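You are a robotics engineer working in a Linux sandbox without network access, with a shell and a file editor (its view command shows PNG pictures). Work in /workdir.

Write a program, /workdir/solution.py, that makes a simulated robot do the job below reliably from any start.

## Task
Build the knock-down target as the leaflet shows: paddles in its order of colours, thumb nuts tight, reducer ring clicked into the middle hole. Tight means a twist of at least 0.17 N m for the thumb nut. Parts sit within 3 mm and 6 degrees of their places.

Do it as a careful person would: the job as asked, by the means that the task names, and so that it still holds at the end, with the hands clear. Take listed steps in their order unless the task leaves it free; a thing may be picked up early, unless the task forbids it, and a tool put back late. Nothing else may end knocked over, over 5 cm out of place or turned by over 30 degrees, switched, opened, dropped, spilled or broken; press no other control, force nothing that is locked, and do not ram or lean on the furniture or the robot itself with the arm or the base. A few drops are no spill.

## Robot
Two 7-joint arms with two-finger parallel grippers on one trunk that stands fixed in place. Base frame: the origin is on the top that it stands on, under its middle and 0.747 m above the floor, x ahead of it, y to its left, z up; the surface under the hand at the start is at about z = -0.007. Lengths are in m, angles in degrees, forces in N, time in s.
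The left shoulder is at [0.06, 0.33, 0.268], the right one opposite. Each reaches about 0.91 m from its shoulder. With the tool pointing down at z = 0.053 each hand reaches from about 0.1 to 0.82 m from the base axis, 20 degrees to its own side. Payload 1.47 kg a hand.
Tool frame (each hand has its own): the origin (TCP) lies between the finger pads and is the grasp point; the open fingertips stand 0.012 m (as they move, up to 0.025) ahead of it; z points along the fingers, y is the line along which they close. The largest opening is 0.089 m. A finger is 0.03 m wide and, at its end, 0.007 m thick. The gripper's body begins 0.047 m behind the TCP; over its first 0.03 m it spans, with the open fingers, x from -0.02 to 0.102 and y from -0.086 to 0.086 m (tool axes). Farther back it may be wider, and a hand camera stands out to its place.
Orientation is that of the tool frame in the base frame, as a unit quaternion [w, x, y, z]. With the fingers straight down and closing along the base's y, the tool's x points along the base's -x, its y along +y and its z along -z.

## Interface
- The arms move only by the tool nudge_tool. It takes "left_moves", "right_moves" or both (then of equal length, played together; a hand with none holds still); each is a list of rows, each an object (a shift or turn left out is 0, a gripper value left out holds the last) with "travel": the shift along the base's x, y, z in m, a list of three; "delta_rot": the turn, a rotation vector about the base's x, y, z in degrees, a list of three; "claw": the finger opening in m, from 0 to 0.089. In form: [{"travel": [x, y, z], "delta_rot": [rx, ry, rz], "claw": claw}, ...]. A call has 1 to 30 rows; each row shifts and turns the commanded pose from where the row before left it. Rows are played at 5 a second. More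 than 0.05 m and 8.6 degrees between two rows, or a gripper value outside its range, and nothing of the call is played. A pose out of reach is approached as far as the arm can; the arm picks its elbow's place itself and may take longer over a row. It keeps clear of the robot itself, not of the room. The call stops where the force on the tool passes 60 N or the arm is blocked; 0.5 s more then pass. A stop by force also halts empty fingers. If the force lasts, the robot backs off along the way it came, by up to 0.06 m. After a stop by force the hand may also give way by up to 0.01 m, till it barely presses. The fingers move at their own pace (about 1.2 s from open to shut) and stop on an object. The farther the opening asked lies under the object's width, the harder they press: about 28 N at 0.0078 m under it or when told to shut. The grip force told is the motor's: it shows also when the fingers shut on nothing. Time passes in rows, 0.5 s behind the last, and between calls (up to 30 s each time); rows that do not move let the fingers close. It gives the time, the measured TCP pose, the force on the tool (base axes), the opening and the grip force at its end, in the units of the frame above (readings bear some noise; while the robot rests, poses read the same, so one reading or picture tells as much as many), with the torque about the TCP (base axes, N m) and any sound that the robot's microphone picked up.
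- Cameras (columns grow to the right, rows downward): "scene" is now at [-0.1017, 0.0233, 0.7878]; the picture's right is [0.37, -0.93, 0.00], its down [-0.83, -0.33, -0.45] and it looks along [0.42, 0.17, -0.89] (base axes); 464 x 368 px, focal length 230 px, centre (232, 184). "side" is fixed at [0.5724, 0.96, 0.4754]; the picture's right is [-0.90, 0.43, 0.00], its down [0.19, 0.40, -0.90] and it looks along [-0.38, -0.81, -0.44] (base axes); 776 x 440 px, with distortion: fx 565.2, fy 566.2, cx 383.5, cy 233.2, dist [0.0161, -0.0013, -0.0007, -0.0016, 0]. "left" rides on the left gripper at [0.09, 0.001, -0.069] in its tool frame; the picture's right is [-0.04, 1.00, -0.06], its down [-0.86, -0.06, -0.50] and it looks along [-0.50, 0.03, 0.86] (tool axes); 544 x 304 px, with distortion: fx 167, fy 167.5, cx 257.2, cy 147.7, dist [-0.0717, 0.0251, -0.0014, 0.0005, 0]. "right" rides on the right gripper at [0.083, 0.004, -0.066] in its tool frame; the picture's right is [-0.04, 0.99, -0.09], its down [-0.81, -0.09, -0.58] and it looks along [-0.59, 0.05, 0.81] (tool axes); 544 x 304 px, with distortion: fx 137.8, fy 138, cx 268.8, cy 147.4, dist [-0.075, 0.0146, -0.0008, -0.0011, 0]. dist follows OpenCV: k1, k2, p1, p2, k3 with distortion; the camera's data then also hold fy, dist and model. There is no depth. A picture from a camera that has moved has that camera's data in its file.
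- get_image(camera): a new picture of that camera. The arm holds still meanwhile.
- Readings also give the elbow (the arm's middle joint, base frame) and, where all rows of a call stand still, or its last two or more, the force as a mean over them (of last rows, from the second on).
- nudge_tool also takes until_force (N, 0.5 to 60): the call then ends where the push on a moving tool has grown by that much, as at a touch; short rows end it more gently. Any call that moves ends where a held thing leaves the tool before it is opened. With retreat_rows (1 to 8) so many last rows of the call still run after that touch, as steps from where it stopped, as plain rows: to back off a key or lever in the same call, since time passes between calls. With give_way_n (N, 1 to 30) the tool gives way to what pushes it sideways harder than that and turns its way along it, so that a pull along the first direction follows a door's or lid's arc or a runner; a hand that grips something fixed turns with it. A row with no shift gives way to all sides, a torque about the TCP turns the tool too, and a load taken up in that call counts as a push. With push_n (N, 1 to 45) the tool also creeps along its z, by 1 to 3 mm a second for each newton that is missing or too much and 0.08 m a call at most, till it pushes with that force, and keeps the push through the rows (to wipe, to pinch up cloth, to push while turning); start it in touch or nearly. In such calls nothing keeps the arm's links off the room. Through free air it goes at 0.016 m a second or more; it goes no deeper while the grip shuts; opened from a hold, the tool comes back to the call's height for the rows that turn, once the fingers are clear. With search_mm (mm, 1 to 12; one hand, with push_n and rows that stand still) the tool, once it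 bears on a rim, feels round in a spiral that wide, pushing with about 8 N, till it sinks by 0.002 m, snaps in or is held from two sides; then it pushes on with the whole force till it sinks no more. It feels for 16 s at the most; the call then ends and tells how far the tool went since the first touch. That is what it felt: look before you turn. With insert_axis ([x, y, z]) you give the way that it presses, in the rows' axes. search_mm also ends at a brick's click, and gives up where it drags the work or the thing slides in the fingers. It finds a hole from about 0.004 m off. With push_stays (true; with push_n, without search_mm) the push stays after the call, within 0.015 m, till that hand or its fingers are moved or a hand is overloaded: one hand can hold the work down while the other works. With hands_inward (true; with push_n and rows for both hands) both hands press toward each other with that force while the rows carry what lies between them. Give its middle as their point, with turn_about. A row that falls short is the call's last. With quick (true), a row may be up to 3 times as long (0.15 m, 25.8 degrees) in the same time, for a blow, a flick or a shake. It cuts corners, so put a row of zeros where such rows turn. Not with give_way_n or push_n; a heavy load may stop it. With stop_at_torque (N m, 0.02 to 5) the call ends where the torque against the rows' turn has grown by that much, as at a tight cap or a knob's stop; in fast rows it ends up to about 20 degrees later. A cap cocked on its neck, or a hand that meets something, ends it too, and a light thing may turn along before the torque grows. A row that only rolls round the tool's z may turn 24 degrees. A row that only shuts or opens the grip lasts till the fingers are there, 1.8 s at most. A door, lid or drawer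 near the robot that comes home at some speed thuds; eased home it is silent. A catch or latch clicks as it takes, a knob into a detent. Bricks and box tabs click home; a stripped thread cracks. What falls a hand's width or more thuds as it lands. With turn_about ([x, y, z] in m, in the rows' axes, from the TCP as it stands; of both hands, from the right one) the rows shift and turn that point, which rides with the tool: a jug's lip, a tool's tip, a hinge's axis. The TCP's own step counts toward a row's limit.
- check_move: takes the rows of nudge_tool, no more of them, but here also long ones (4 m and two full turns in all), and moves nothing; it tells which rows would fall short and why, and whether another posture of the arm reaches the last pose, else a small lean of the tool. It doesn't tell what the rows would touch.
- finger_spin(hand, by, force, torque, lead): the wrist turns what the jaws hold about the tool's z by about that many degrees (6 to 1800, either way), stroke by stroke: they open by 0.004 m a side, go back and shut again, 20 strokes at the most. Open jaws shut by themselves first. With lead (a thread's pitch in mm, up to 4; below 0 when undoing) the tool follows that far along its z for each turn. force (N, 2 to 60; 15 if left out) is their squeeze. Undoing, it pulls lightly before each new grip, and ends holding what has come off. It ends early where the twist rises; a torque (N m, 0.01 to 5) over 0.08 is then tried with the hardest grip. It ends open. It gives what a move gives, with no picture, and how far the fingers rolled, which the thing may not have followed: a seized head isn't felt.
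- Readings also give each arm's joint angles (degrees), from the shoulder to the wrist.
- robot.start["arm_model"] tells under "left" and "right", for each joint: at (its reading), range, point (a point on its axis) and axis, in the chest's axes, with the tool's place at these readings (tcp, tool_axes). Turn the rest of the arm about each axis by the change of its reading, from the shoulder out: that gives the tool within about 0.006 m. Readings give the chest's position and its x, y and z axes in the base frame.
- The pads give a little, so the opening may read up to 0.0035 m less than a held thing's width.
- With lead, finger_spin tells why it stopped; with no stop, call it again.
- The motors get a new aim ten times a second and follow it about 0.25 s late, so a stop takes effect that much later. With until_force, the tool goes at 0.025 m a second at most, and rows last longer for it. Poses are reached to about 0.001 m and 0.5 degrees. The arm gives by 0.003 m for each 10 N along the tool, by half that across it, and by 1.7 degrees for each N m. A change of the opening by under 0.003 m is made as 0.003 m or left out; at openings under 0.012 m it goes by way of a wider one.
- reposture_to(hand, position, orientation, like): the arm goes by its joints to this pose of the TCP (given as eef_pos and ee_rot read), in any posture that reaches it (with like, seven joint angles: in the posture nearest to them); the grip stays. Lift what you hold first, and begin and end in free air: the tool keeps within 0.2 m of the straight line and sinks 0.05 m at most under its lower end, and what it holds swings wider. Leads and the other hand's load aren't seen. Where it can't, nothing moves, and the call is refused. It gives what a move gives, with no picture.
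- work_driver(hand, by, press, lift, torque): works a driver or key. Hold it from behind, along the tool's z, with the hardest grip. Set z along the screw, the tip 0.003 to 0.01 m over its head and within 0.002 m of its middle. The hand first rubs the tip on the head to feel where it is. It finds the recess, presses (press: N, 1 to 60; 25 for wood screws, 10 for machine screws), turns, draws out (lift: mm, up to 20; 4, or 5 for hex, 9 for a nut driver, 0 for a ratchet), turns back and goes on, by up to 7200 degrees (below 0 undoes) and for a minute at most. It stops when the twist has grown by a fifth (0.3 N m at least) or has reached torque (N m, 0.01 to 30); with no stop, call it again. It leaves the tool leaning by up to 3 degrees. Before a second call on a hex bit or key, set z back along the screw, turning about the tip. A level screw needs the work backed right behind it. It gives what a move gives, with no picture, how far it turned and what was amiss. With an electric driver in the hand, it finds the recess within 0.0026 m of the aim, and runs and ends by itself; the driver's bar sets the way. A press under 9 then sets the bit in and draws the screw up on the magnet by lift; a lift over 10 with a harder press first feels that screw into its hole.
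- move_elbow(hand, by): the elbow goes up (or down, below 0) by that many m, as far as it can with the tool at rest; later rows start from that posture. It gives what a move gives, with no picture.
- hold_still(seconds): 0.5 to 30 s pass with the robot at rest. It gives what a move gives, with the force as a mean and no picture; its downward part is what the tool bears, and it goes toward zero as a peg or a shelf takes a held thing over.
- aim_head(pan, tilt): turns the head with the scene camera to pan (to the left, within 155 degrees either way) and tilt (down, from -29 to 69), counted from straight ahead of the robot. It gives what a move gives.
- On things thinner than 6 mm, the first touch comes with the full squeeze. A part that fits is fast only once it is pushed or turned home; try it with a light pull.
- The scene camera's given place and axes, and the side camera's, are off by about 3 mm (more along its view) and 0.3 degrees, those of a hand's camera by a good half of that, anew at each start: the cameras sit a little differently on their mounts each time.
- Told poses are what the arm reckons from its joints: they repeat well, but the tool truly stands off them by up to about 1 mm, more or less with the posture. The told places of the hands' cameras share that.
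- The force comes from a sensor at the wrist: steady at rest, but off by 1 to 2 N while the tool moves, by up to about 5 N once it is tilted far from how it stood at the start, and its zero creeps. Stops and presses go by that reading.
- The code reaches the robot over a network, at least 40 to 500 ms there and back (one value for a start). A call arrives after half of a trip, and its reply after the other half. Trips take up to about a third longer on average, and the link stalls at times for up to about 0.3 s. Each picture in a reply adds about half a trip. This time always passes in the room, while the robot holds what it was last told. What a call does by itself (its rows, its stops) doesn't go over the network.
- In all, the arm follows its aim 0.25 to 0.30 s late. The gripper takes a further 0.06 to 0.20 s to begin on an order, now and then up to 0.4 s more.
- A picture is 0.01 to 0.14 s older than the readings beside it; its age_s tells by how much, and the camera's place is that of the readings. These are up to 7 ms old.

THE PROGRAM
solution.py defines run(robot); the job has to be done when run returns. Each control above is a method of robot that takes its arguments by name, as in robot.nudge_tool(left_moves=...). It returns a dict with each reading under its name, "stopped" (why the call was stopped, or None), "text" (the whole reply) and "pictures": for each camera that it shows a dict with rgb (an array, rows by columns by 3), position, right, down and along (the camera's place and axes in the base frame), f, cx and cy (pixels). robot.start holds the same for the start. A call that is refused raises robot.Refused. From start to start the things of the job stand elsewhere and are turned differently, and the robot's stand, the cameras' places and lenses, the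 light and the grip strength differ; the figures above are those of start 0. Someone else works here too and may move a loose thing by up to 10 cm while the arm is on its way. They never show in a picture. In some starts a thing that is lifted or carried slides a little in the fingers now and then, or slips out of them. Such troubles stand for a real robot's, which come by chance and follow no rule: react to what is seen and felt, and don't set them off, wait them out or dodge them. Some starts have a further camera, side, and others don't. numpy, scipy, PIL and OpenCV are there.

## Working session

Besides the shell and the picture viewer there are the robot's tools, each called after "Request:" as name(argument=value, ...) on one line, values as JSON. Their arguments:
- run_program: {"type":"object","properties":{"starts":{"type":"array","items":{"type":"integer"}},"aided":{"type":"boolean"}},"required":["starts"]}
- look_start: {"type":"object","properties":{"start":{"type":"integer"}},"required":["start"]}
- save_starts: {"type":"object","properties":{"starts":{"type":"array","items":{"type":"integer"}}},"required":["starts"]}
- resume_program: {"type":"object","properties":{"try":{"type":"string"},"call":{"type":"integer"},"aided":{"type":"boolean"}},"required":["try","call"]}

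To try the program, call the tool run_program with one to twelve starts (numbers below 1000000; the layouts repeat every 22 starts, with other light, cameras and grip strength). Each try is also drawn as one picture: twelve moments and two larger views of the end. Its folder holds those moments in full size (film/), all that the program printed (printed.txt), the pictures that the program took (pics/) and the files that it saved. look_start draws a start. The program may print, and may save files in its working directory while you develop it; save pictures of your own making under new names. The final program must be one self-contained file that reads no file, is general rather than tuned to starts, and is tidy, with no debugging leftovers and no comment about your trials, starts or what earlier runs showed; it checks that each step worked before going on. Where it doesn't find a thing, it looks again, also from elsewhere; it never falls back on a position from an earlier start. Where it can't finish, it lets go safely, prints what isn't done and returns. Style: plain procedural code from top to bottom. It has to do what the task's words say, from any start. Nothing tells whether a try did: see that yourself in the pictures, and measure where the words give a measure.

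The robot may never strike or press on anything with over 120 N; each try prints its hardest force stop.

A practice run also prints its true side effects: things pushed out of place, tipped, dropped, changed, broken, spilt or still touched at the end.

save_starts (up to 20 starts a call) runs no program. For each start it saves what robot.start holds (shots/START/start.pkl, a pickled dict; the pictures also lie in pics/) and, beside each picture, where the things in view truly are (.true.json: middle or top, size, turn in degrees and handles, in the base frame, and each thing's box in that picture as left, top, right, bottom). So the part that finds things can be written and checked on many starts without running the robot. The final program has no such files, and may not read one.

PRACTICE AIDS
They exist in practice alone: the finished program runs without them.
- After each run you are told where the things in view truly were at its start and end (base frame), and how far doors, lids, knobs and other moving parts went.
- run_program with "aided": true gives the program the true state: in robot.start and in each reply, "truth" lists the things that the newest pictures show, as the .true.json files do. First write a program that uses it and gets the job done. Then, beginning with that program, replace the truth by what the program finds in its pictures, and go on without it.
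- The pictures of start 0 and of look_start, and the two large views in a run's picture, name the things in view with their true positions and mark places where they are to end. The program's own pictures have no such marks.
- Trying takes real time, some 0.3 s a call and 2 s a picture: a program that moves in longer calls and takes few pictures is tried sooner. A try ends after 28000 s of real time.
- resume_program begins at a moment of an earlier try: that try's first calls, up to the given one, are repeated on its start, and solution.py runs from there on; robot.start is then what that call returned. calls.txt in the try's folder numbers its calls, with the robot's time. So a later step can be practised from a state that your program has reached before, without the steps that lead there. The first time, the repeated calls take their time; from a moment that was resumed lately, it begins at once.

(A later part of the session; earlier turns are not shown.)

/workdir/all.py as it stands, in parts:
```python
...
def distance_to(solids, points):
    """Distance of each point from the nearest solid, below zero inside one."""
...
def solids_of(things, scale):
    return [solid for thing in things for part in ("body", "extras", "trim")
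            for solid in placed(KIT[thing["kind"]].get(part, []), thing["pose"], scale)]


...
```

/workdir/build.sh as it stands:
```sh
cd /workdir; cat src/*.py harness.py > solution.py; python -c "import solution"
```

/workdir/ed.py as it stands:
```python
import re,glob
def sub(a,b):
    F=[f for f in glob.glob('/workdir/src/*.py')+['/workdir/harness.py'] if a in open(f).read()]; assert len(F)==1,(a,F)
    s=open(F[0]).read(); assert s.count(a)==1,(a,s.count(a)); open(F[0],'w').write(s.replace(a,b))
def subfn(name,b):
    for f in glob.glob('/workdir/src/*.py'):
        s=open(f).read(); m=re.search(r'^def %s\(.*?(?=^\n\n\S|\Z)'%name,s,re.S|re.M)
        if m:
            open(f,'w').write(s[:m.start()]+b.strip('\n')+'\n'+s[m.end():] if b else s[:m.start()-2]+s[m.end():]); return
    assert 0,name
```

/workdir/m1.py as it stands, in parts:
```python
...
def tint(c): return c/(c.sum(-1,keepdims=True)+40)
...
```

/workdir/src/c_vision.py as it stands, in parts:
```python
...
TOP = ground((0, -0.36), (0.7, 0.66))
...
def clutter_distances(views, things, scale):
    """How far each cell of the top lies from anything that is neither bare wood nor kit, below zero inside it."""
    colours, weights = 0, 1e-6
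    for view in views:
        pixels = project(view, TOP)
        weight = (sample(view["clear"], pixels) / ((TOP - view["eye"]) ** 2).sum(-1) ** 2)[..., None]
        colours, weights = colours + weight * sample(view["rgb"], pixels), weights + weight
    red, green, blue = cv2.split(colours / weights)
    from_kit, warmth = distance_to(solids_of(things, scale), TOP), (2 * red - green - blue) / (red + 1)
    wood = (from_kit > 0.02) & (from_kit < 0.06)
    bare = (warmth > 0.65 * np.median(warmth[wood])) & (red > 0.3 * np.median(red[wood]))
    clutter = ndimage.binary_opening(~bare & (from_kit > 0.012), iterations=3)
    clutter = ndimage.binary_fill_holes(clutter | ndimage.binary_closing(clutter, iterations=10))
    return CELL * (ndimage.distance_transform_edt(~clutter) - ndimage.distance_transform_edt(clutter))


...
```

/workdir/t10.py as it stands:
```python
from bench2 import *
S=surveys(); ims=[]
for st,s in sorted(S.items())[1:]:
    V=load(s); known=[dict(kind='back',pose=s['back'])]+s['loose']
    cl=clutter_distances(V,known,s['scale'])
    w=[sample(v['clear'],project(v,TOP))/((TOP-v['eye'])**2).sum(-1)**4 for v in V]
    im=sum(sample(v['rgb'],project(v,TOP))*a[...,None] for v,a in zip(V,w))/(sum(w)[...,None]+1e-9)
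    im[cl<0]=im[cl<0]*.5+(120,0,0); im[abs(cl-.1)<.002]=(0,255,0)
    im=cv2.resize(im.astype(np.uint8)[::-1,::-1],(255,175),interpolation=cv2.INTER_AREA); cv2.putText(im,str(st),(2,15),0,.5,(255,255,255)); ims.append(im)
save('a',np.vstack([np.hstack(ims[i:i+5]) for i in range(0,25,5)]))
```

View /workdir/v/a.png

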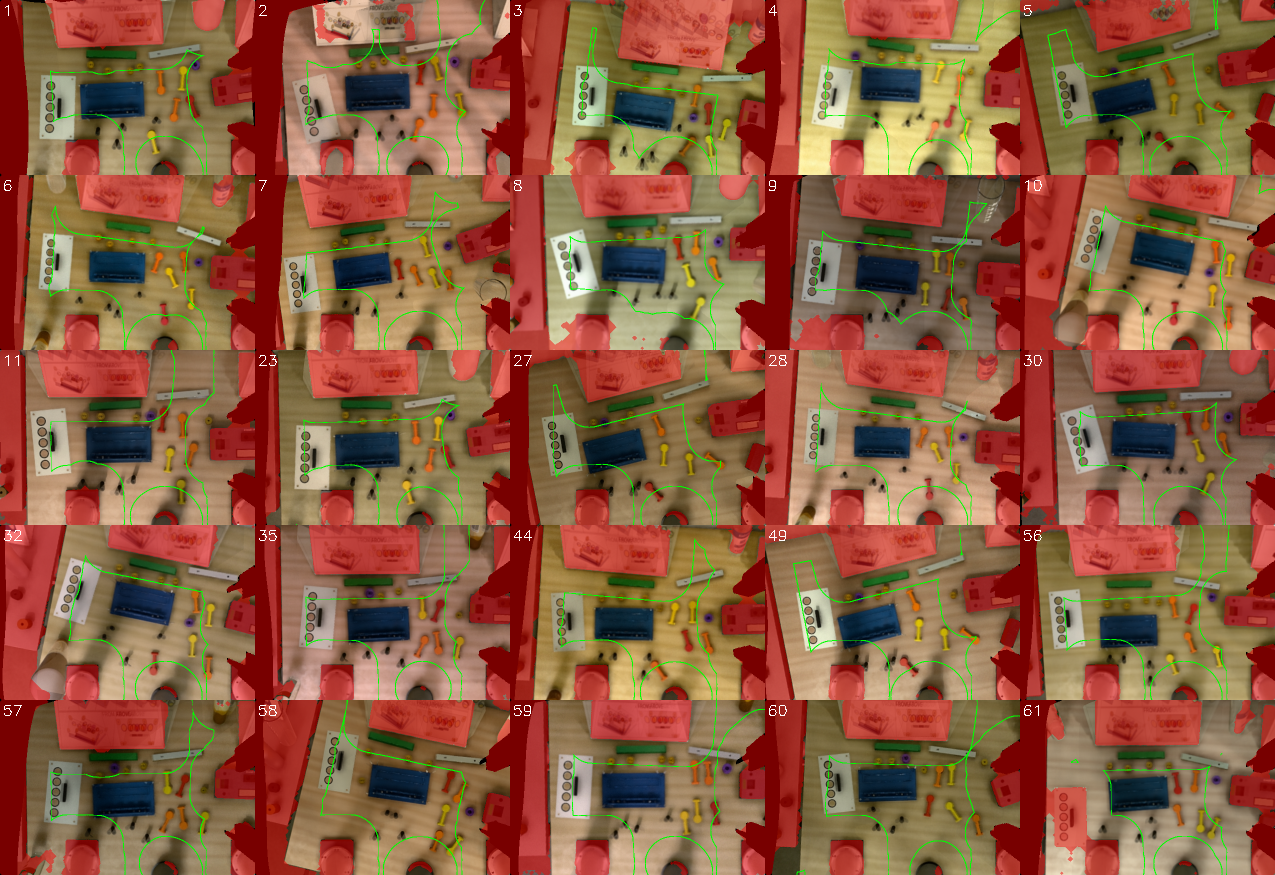

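```bash
cd /workdir && python3 - <<'E'
from ed import *
sub('''    from_kit, warmth = distance_to(solids_of(things, scale), TOP), (2 * red - green - blue) / (red + 1)
    wood = (from_kit > 0.02) & (from_kit < 0.06)
    bare = (warmth > 0.65 * np.median(warmth[wood])) & (red > 0.3 * np.median(red[wood]))
    clutter = ndimage.binary_opening(~bare & (from_kit > 0.012), iterations=3)
''','''    from_kit, tint = distance_to(solids_of(things, scale), TOP), (red - blue + 1.5j * (red - green)) / (red + 1)
    wood = (from_kit > 0.02) & (from_kit < 0.06)
    tint /= np.median(tint[wood].real) + 1j * np.median(tint[wood].imag)
    bare = (tint.real - abs(tint.imag) > 0.6) & (red > 0.3 * np.median(red[wood]))
    clutter = ndimage.binary_opening(~bare & (from_kit > 0.012), iterations=5)
''')
E
python3 t10.py
```

```text
(no output)
```

View /workdir/v/a.png

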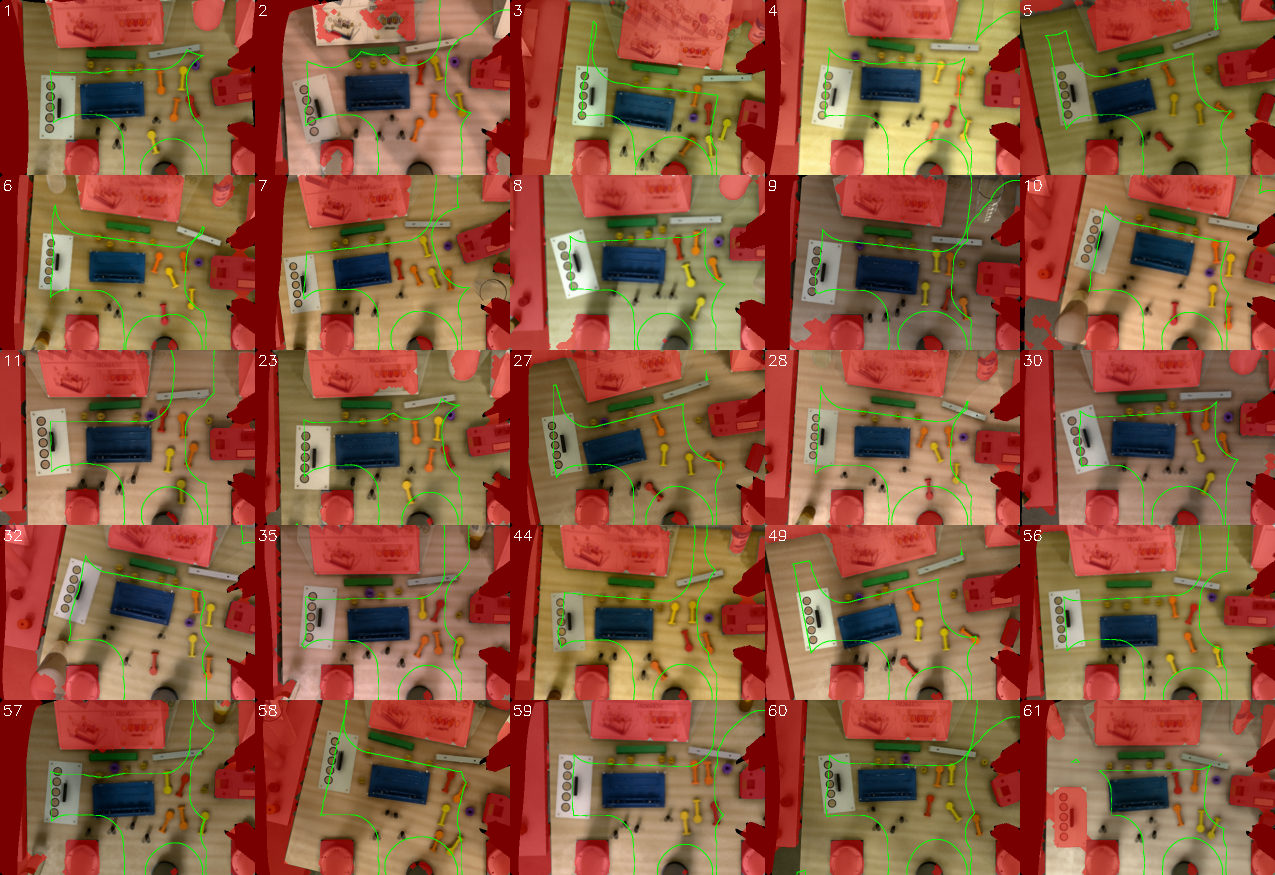

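```bash
cd /workdir && sh mode.sh N && python3 lint.py; wc -l src/*.py solution.py; cat mode.sh; cat harness.py
```

```text
unused set()
long [404, 609, 971, 1074] 1654
   216 src/a_geometry.py
    46 src/b_kit.py
   453 src/c_vision.py
   205 src/d_arms.py
   212 src/e_look.py
   174 src/f_plan.py
   347 src/g_job.py
  1761 solution.py
  3414 total
# mode.sh A|B|C|N : choose harness test mode and build
case $1 in
A) m="[({'spacer':1}, {'spacer'}, 0)]";;
B) m="[({'strip':.7,'paddle':.8,'bar':1}, {'strip','paddle','bar'}, 0)]";;
C) m="[({'plate':.5,'nut':.8,'ring':1}, {'spacer','plate','nut','ring'}, 0)]";;
N) m="[]";;
*) m="$1";;
esac
sed -i "s/^_MODES = .*/_MODES = $m/" /workdir/harness.py; sh /workdir/build.sh


# ================= development harness
import pickle as _pk, time as _time, traceback as _tb
np.set_printoptions(suppress=True, precision=1, linewidth=200)
_LOG = []; _VIEWS = []; _J = {}; _SUM = []
def _log(*a): _LOG.append('%4d %6.1f ' % (_J.get('n', 0), _J.get('t', 0)) + '  ' * _J.get('d', 0) + ' '.join(str(x) for x in a))
def _p(T): return '%s y%.1f t%.1f' % (T[:3, 3] * 1e3, yaw_of(T), np.degrees(np.arccos(min(1, abs(T[2, 2])))))
def _d(A, B): return '%s r%s' % ((A - B)[:3, 3] * 1e3, turn_vector(A[:3, :3] @ B[:3, :3].T))
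class _Proxy:
    def __init__(s, r): s.r = r; s.start = r.start; s.Refused = r.Refused
    def __getattr__(s, name):
        def f(**k):
            drop = _J.pop('drop', None) if name == 'nudge_tool' else None
            if drop is not None:
                key = 'left_moves' if 'left_moves' in k else 'right_moves'; i = int(drop * len(k[key]))
                k[key][i]['claw'] = _J['job'].held['width'] + 0.012; k[key] = k[key][:i + 4]; _log('DROP', _J['job'].held['kind'], drop)
            r = getattr(s.r, name)(**k)
            if drop is not None: r = dict(r, stopped='injected', text=r['text'] + ' left the tool')
            _J['n'] = _J.get('n', 0) + 1; _J['t'] = r.get('clock', _J.get('t', 0))
            if r.get('truth'): _J['truth'] = r['truth']
            if name == 'check_move': _J['checks'] = _J.get('checks', 0) + 1
            if name in ('nudge_tool', 'reposture_to', 'finger_spin', 'move_elbow'):
                h = k.get('hand') or ('left' if 'left_moves' in k else 'right')
                T = frame(r[h + '_eef_pos'], Rotation.from_quat(np.roll(r[h + '_ee_rot'], -1)).as_matrix())
                if 'job' in _J: T = raised(T, -_J['job'].level[h])
                ex = [l[:300].replace('the force on the tool changed by as much as was asked','TOUCH').split('; the commanded pose')[0] for l in r['text'].split('\n') if not l.startswith(('left_', 'right_', 'chest', 'head', 'clock', 'left joints', 'right joints', 'truth'))]
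                _log('.', name[:5], h[0], len(k.get(h + '_moves', [])), {a: b for a, b in k.items() if a in ('until_force', 'push_n', 'stop_at_torque', 'search_mm')} or '', _p(T), 'F', r[h + '_ft_force'], 'M', r[h + '_ft_torque'], 'g', r[h + '_finger_gap'], r[h + '_grip_force'], _elbow(r, h), _truth(_J['job'].held['kind'], T) if 'job' in _J and _J['job'].held else '', *ex)
            return r
        return f
def _elbow(r, h):
    a = np.array(r[h + '_eef_pos'][:2]) - [0.06, 0.33 * SIDES[h]]; e = np.array(r[h + '_elbow']) - [0.06, 0.33 * SIDES[h], 0]
    return 'E%.0f/%.0f' % (100 * (a[0] * e[1] - a[1] * e[0]) / np.linalg.norm(a), 100 * e[2])
def _truth(kind, pose):
    L = [t for t in _J.get('truth', []) if kind in t['name'].split()]
    if not L: return ''
    t = min(L, key=lambda t: np.linalg.norm(np.array(t['centre'][:2]) - pose[:2, 3]))
    return 'TRUE %s y%s t%s z%s' % (np.array(t['centre'][:2]) * 1e3, t.get('yaw'), t.get('tilt'), t.get('foot_top_z'))
def _trace(name, show=None):
    if name not in globals(): return
    f = globals()[name]
    def g(*a, **k):
        if a and isinstance(a[0], types.SimpleNamespace): _J['job'] = a[0]
        if show is None: _log('>', name, *[x if isinstance(x, (str, float)) else x.get('kind', '') + ' ' + str(x.get('place', '')) for x in a[1:] if isinstance(x, (str, dict, float))])
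        _J['d'] = _J.get('d', 0) + 1
        try: r = f(*a, **k)
        except Trouble as e:
            if not hasattr(e, 'seen'): e.seen = 1; _log('!!!', name, e)
            raise
        finally: _J['d'] -= 1
        if show: _log('=', name, show(r, *a, **k))
        return r
    globals()[name] = g
def _keep(v, job, hand):
    _VIEWS.append({k: x for k, x in v.items() if k not in ('maps', 'clear', 'rgb')} | {'png': cv2.imencode('.png', v['rgb'].astype(np.uint8))[1], 'hand': hand, 'tool': tool(job, hand), 'n': _J['n'], 'truth': _J.get('truth'),
        'job': _pk.dumps({k: x for k, x in vars(job).items() if k not in ('robot', 'readings', 'clutter')} | {k: [{a: b for a, b in s.items() if a not in ('colours', 'trust')} for s in getattr(job, k)] for k in ('steps', 'done')})})
    return '#%d' % (len(_VIEWS) - 1)
_trace('look', _keep)
_trace('fit', lambda r, v, kind, pose, *a, **k: '%s sup %.2f d %s at %s %s' % (kind, r['support'], _d(r['pose'], pose), _p(r['pose']), _truth(kind, r['pose'])))
_trace('find_parts', lambda r, v, kind, *a, **k: '%s %s' % (kind, ['%.2f %s' % (t['merit'], t.get('hue', '')) for t in r]))
_trace('measure_back', lambda r, job, hand: 'f %d level %.1f scale %.4f sup %.2f %s' % (r[0][0]['lens'][0,0], job.level[hand] * 1e3, r[1]['scale'], r[1]['support'], [t['size'][0]/.24 for t in _J.get('truth',[]) if 'back' in t['name']]))
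_trace('calibrate', lambda r, job: [(m[:3]*1e3, m[3:]) for m in job.mount.values()])
_trace('plan', lambda r, job, things, place, *a, **k: '%s checks %s' % (r and '%s grasp %s release %s' % (r[0], _p(r[1]['pose'] @ r[2]['pose']), _p(r[3] @ r[2]['pose']) + ' w%.0f' % (r[2]['width'] * 1e3)), _J.pop('checks', 0)))
_trace('touch', lambda r, *a: '%.1f' % (r * 1e3))
_trace('find_strays', lambda R, v, step, *a: ['%s merit %.2f %s %s' % (_p(middle_of(_J['job'], r)), r['merit'], r.get('astray'), _truth(r['kind'], r['pose'])) for r in sorted(R, key=lambda r: -r['merit'])[:1]])
_trace('stray_spots', lambda r, *a: [(p[:2, 3] * 1e3).round() for p in r[:6]])
_trace('tighten', lambda r, job, hand, goal: '%.2f of %.2f' % (r, goal))
_trace('seen_seated', lambda r, *a: r)
_trace('inspect', lambda r, *a: r)
_trace('way_round', lambda r, job, hand, goal: [(v[:2] * 1e3).round() for v in r])
_trace('insert', lambda r, job, hand, step: '%s %s' % (r, _d(tool(job, hand), tool_for(job, job.back @ step['seat']))))
_trace('read_leaflet', lambda r, *a: r)
for _n in 'do_step survey pick carry insert let_go screw_down click_in hover back_off park ready set_down lay_out look_again look_around'.split(): _trace(_n)
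import random as _rnd
import os as _os
_DROPS = {}
_MODES = []
if _MODES:
    _DROPS, _ONLY, _SCREW = _rnd.choice(_MODES)
    _do_step = do_step
    def do_step(job, step):
        if step['kind'] in _ONLY: return _do_step(job, step)
        step['skip'] = 1
    _assembly = assembly
    def assembly(job, added=()):
        job.done[:] = [s for s in job.done if 'skip' not in s or _J.setdefault('skipped', []).append(s)]
        return _assembly(job, added)
    _survey = survey
    def survey(job):
        n = len(job.steps); assembly(job); job.steps += _J.get('skipped', [])
        try: return _survey(job)
        finally: del job.steps[n:]
    if not _SCREW: screw_down = lambda *a: None
_carry = carry
def carry(job, hand, place):
    step = job.steps[0]
    if not step.get('tried'):
        step['tried'] = 1
        if _rnd.random() < _DROPS.get(step['kind'], 0): _J['drop'] = _rnd.random()
    return _carry(job, hand, place)
_run = run
def run(robot):
    t0 = _time.time()
    try: _run(_Proxy(robot))
    except Exception: _log(_tb.format_exc()); raise
    finally:
        open('log.txt', 'w').write('\n'.join(_LOG)); _pk.dump(_VIEWS, open('views.pkl', 'wb'))
        print(_os.getcwd(), _DROPS, 'calls', _J.get('n'), 'clock', _J.get('t'), 'real', round(_time.time() - t0), 'cpu', round(_time.process_time()))
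```

```bash
cd /workdir && cat src/a_geometry.py src/b_kit.py
```

```text
import contextlib
import functools
import itertools
import re
import types

import cv2
import numpy as np
from scipy import ndimage
from scipy.spatial.transform import Rotation


# ---------------------------------------------------------------- poses

def wrap(angle):
    return (angle + 180) % 360 - 180


def turn(vector):
    """Rotation matrix of a rotation vector in degrees."""
    return cv2.Rodrigues(np.radians(np.asarray(vector, float)))[0]


def turn_vector(matrix):
    return np.degrees(Rotation.from_matrix(matrix).as_rotvec())


def frame(position=(0, 0, 0), rotation=None):
    pose = np.eye(4)
    pose[:3, 3] = position
    if rotation is not None:
        pose[:3, :3] = rotation
    return pose


def flat(x, y, z, yaw=0.0):
    return frame((x, y, z), turn((0, 0, yaw)))


def shifted(pose, shift):
    return frame(pose[:3, 3] + shift, pose[:3, :3])


def raised(pose, height):
    return shifted(pose, (0, 0, height))


def inverse(pose):
    return frame(-pose[:3, :3].T @ pose[:3, 3], pose[:3, :3].T)


def apply(pose, points):
    return np.asarray(points, float) @ pose[:3, :3].T + pose[:3, 3]


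def yaw_of(pose):
    return np.degrees(np.arctan2(pose[1, 0], pose[0, 0]))


def tilt_of(pose):
    return np.degrees(np.arccos(np.clip(pose[2, 2], -1, 1)))


def apart(first, second):
    """The distance between two poses, seen from above."""
    return np.linalg.norm((first - second)[:2, 3])


def points_along(corners, step, least=1):
    """Evenly spaced points on the line through the corners, without the first corner."""
    lengths = np.r_[0, np.cumsum(np.linalg.norm(np.diff(corners, axis=0), axis=1))]
    stops = np.linspace(0, lengths[-1], max(least, 1 + int(lengths[-1] / step)) + 1)[1:]
    return np.stack([np.interp(stops, lengths, values) for values in np.transpose(corners)], 1)


def tool_at(position, yaw, lean=0.0):
    """Tool pointing down with its camera toward yaw; the lean swings the fingers that way."""
    return frame(position, turn((0, 0, yaw)) @ np.diag([1.0, -1.0, -1.0]) @ turn((0, lean, 0)))


# ---------------------------------------------------------------- solids
# A solid is (is_round, axes, middle, half sizes); a round one has its axis along its own z.

def box(x0, x1, y0, y1, z0, z1):
    low, high = np.array([x0, y0, z0]) / 1000, np.array([x1, y1, z1]) / 1000
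    return False, np.eye(3), (low + high) / 2, abs(high - low) / 2


def post(x, y, radius, z0, z1):
    return (True,) + box(x - radius, x + radius, y - radius, y + radius, z0, z1)[1:]


def roller(x, z, radius, length):
    return True, turn((90, 0, 0)), np.array([x, 0, z]) / 1000, np.array([radius, radius, length / 2]) / 1000


def placed(solids, pose, scale=1.0):
    return [(is_round, pose[:3, :3] @ axes, apply(pose, middle * scale), half * scale)
            for is_round, axes, middle, half in solids]


def distance_to(solids, points):
    """Distance of each point from the nearest solid, below zero inside one."""
    nearest = np.full(points.shape[:-1], np.inf)
    for is_round, axes, middle, half in solids:
        local = (points - middle) @ axes
        over = abs(local) - half
        if is_round:
            over = np.stack([np.hypot(local[..., 0], local[..., 1]) - half[0], over[..., 2]], -1)
        nearest = np.minimum(nearest, np.linalg.norm(np.maximum(over, 0), axis=-1) + np.minimum(over.max(-1), 0))
    return nearest


def first_hit(solids, eye, points, grow=0.0):
    """Where the sight line to each point first enters a solid, as a share of the way to that point."""
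    first = np.full(len(points), np.inf)
    for is_round, axes, middle, half in solids:
        origin, way, half = (eye - middle) @ axes, (points - eye) @ axes + 1e-12, half + grow
        near, far = (-half - origin) / way, (half - origin) / way
        enter, leave = np.minimum(near, far).max(1), np.maximum(near, far).min(1)
        if is_round:
            a = (way[:, :2] ** 2).sum(1)
            b = way[:, :2] @ origin[:2]
            root = np.sqrt(np.maximum(b * b - a * (origin[:2] @ origin[:2] - half[0] ** 2), 0))
            enter, leave = np.maximum(enter, (-b - root) / a), np.minimum(leave, (-b + root) / a)
        first = np.where((enter < leave) & (leave > 0), np.minimum(first, enter), first)
    return first


def spaced(half, step):
    count = max(2, int(2 * half / step))
    return ((np.arange(count) + 0.5) / count * 2 - 1) * half


def around(radius, step):
    angle = spaced(np.pi, min(step / radius, 0.5))
    return np.stack([np.cos(angle), np.sin(angle), 0 * angle], 1)


def solid_outline(solid, eye, step):
    """Rows of (point, tangent, outward) along the silhouette of one solid."""
    is_round, axes, middle, half = solid
    eye = (eye - middle) @ axes
    unit = np.eye(3)
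    pieces = [np.zeros((0, 3, 3))]

    def add(points, tangent, outward):
        pieces.append(np.stack(np.broadcast_arrays(points, tangent, outward), 1))

    if is_round:
        radial = around(half[0], step)
        for side in (-1, 1):
            rim = radial[(radial @ eye > half[0]) != (side * eye[2] > half[2])]
            add(rim * half[0] + side * half[2] * unit[2], np.cross(unit[2], rim), rim + side * unit[2])
        away = np.hypot(eye[0], eye[1])
        for side in (-1, 1) if away > half[0] else ():
            angle = np.arctan2(eye[1], eye[0]) + side * np.arccos(half[0] / away)
            out = np.array([np.cos(angle), np.sin(angle), 0])
            add(out * half[0] + spaced(half[2], step * np.linalg.norm(eye) / away)[:, None] * unit[2], unit[2], out)
    else:
        for (k, i, j), a, b in itertools.product(((0, 1, 2), (1, 2, 0), (2, 0, 1)), (-1, 1), (-1, 1)):
            if (a * eye[i] > half[i]) != (b * eye[j] > half[j]):
                out = a * unit[i] + b * unit[j]
                add(out * half + spaced(half[k], step)[:, None] * unit[k], unit[k], out)
    rows = np.concatenate(pieces) @ axes.T
    rows[:, 0] += middle
    return rows


def outline(solids, eye, step):
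    """The outer silhouette of several solids together."""
    pieces = []
    for k, solid in enumerate(solids):
        rows = solid_outline(solid, eye, step)
        pieces.append(rows[np.isinf(first_hit(solids[:k] + solids[k + 1:], eye, rows[:, 0], 0.0008))])
    return np.concatenate(pieces)


# ---------------------------------------------------------------- cameras

def view_of(picture):
    """A picture with its camera: axes holds right, down and along as columns."""
    lens = np.array([[picture["f"], 0, picture["cx"] - 0.5],
                     [0, picture.get("fy", picture["f"]), picture["cy"] - 0.5], [0, 0, 1]])
    return {"rgb": np.asarray(picture["rgb"], np.float32), "eye": np.array(picture["position"], float),
            "axes": np.stack([picture["right"], picture["down"], picture["along"]], 1),
            "lens": lens, "dist": np.array(picture.get("dist", np.zeros(5)), float), "blockers": []}


def corrected(view, mount):
    """The view with its camera shifted (m) and turned (degrees) in the camera's own axes."""
    return dict(view, eye=view["eye"] + view["axes"] @ mount[:3], axes=view["axes"] @ turn(mount[3:]))


def project(view, points):
    local = (points - view["eye"]) @ view["axes"]
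    depth = np.maximum(local[..., 2], 1e-4)
    x, y = local[..., 0] / depth, local[..., 1] / depth
    k1, k2, p1, p2, k3 = view["dist"]
    r2 = np.minimum(x * x + y * y, 6.0)
    gain = 1 + r2 * (k1 + r2 * (k2 + r2 * k3))
    bent = np.stack([x * gain + 2 * p1 * x * y + p2 * (r2 + 2 * x * x),
                     y * gain + p1 * (r2 + 2 * y * y) + 2 * p2 * x * y], -1)
    pixels = bent * np.diag(view["lens"])[:2] + view["lens"][:2, 2]
    return np.where((r2 < 6.0)[..., None], pixels, -999.0)


def in_picture(view, pixels, margin=0):
    height, width = view["rgb"].shape[:2]
    return ((pixels >= margin) & (pixels <= np.array([width, height]) - 1 - margin)).all(-1)


def sample(image, pixels):
    grid = pixels.reshape(len(pixels), -1, 2).astype(np.float32)
    values = cv2.remap(image, grid[..., 0], grid[..., 1], cv2.INTER_LINEAR, borderMode=cv2.BORDER_REPLICATE)
    return values.reshape(pixels.shape[:-1] + image.shape[2:])


# ---------------------------------------------------------------- the kit
# Nominal sizes in mm, from the middle of each part's underside; the kit's true scale is measured.
# colour and levels: the part's colour, and two heights at which it shows;
# period: the turn after which the part looks the same, 0 for a round one;
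# grip: where along x the fingers close, how high their tips stay, the width there, how far aside they may close;
# yaws: the tool's yaws on the part; body: what makes the silhouette; extras: what else is in a hand's way;
# trim: the same, but of another colour; marks: dark circles (x, y, radius, z); bore: the radius of a middle hole.

STUDS = [(53, 108), (-53, 108), (-53, -108), (53, -108)]
LANES = [80, 40, 0, -40, -80]
ANY_YAW = tuple(range(0, 360, 15))
KIT = {
    "back": {"colour": "blue", "levels": (2, 7), "period": 180,
             "body": [box(-65, 65, -120, 120, 0, 7.5), box(-51, -46, -97, 97, 4, 30)],
             "extras": [box(-51, -29, -97, 97, 0, 30.5)],
             "trim": [post(-40, y, 3, 0, 40) for y in (-60, 60)] + [post(x, y, 3, 0, 58) for x, y in STUDS]},
    "plate": {"colour": "pale", "levels": (3, 3), "period": 360, "grip": (-8, 6, 12, 15), "yaws": (-90, 90),
              "body": [box(-65, 65, -120, 120, 2.8, 3)], "extras": [box(-65, 65, -120, 120, 0, 3)],
              "trim": [box(-14, -2, -33, 33, 0, 22)], "marks": [(28, y, 17.2, 3) for y in LANES]},
    "strip": {"colour": "green", "levels": (3, 11), "period": 180, "grip": (0, 4, 24, 40), "yaws": (-90, 90),
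              "body": [box(-11.9, 11.9, -94.9, 94.9, 0.8, 11.7)]},
    "bar": {"colour": "pale", "levels": (11, 11), "period": 180, "grip": (0, 2, 22, 35), "yaws": (-90, 90),
            "body": [box(-11, 11, -97, 97, 10.8, 11)], "extras": [box(-11, 11, -97, 97, 0, 11)],
            "marks": [(0, y, 3.5, 11) for y in (-60, 60)]},
    "paddle": {"colour": "warm", "levels": (3, 9), "period": 360, "grip": (-8, 2, 12.2, 6), "yaws": (0, 180),
               "body": [post(28.5, 0, 15.6, 0.2, 9.9), box(-39.5, 28, -5.7, 5.7, 0.2, 9.9), roller(-39.5, 5, 4.8, 27)]},
    "ring": {"colour": "purple", "levels": (9, 15), "period": 0, "grip": (0, 8.5, 33.6, 9), "yaws": ANY_YAW,
             "body": [post(0, 0, 16.7, 6.5, 16), post(0, 0, 13, 0, 6.5)], "extras": [post(0, 0, 15, 0, 17.6)],
             "bore": 10},
    "nut": {"colour": "warm", "levels": (12, 16), "period": 0, "grip": (0, 4, 24.2, 9), "yaws": ANY_YAW,
            "body": [post(0, 0, 11.6, 1, 15.8)], "bore": 5},
    "spacer": {"colour": "dark", "levels": (5, 30), "period": 0, "grip": (0, 20, 16, 9), "yaws": ANY_YAW,
               "body": [post(0, 0, 7.9, 0.5, 35.3)]},
}


def top_of(kind, scale):
    solids = solids_of([{"kind": kind, "pose": frame()}], scale)
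    return max((middle + abs(axes) @ half)[2] for _, axes, middle, half in solids)


def solids_of(things, scale):
    return [solid for thing in things for part in ("body", "extras", "trim")
            for solid in placed(KIT[thing["kind"]].get(part, []), thing["pose"], scale)]
```

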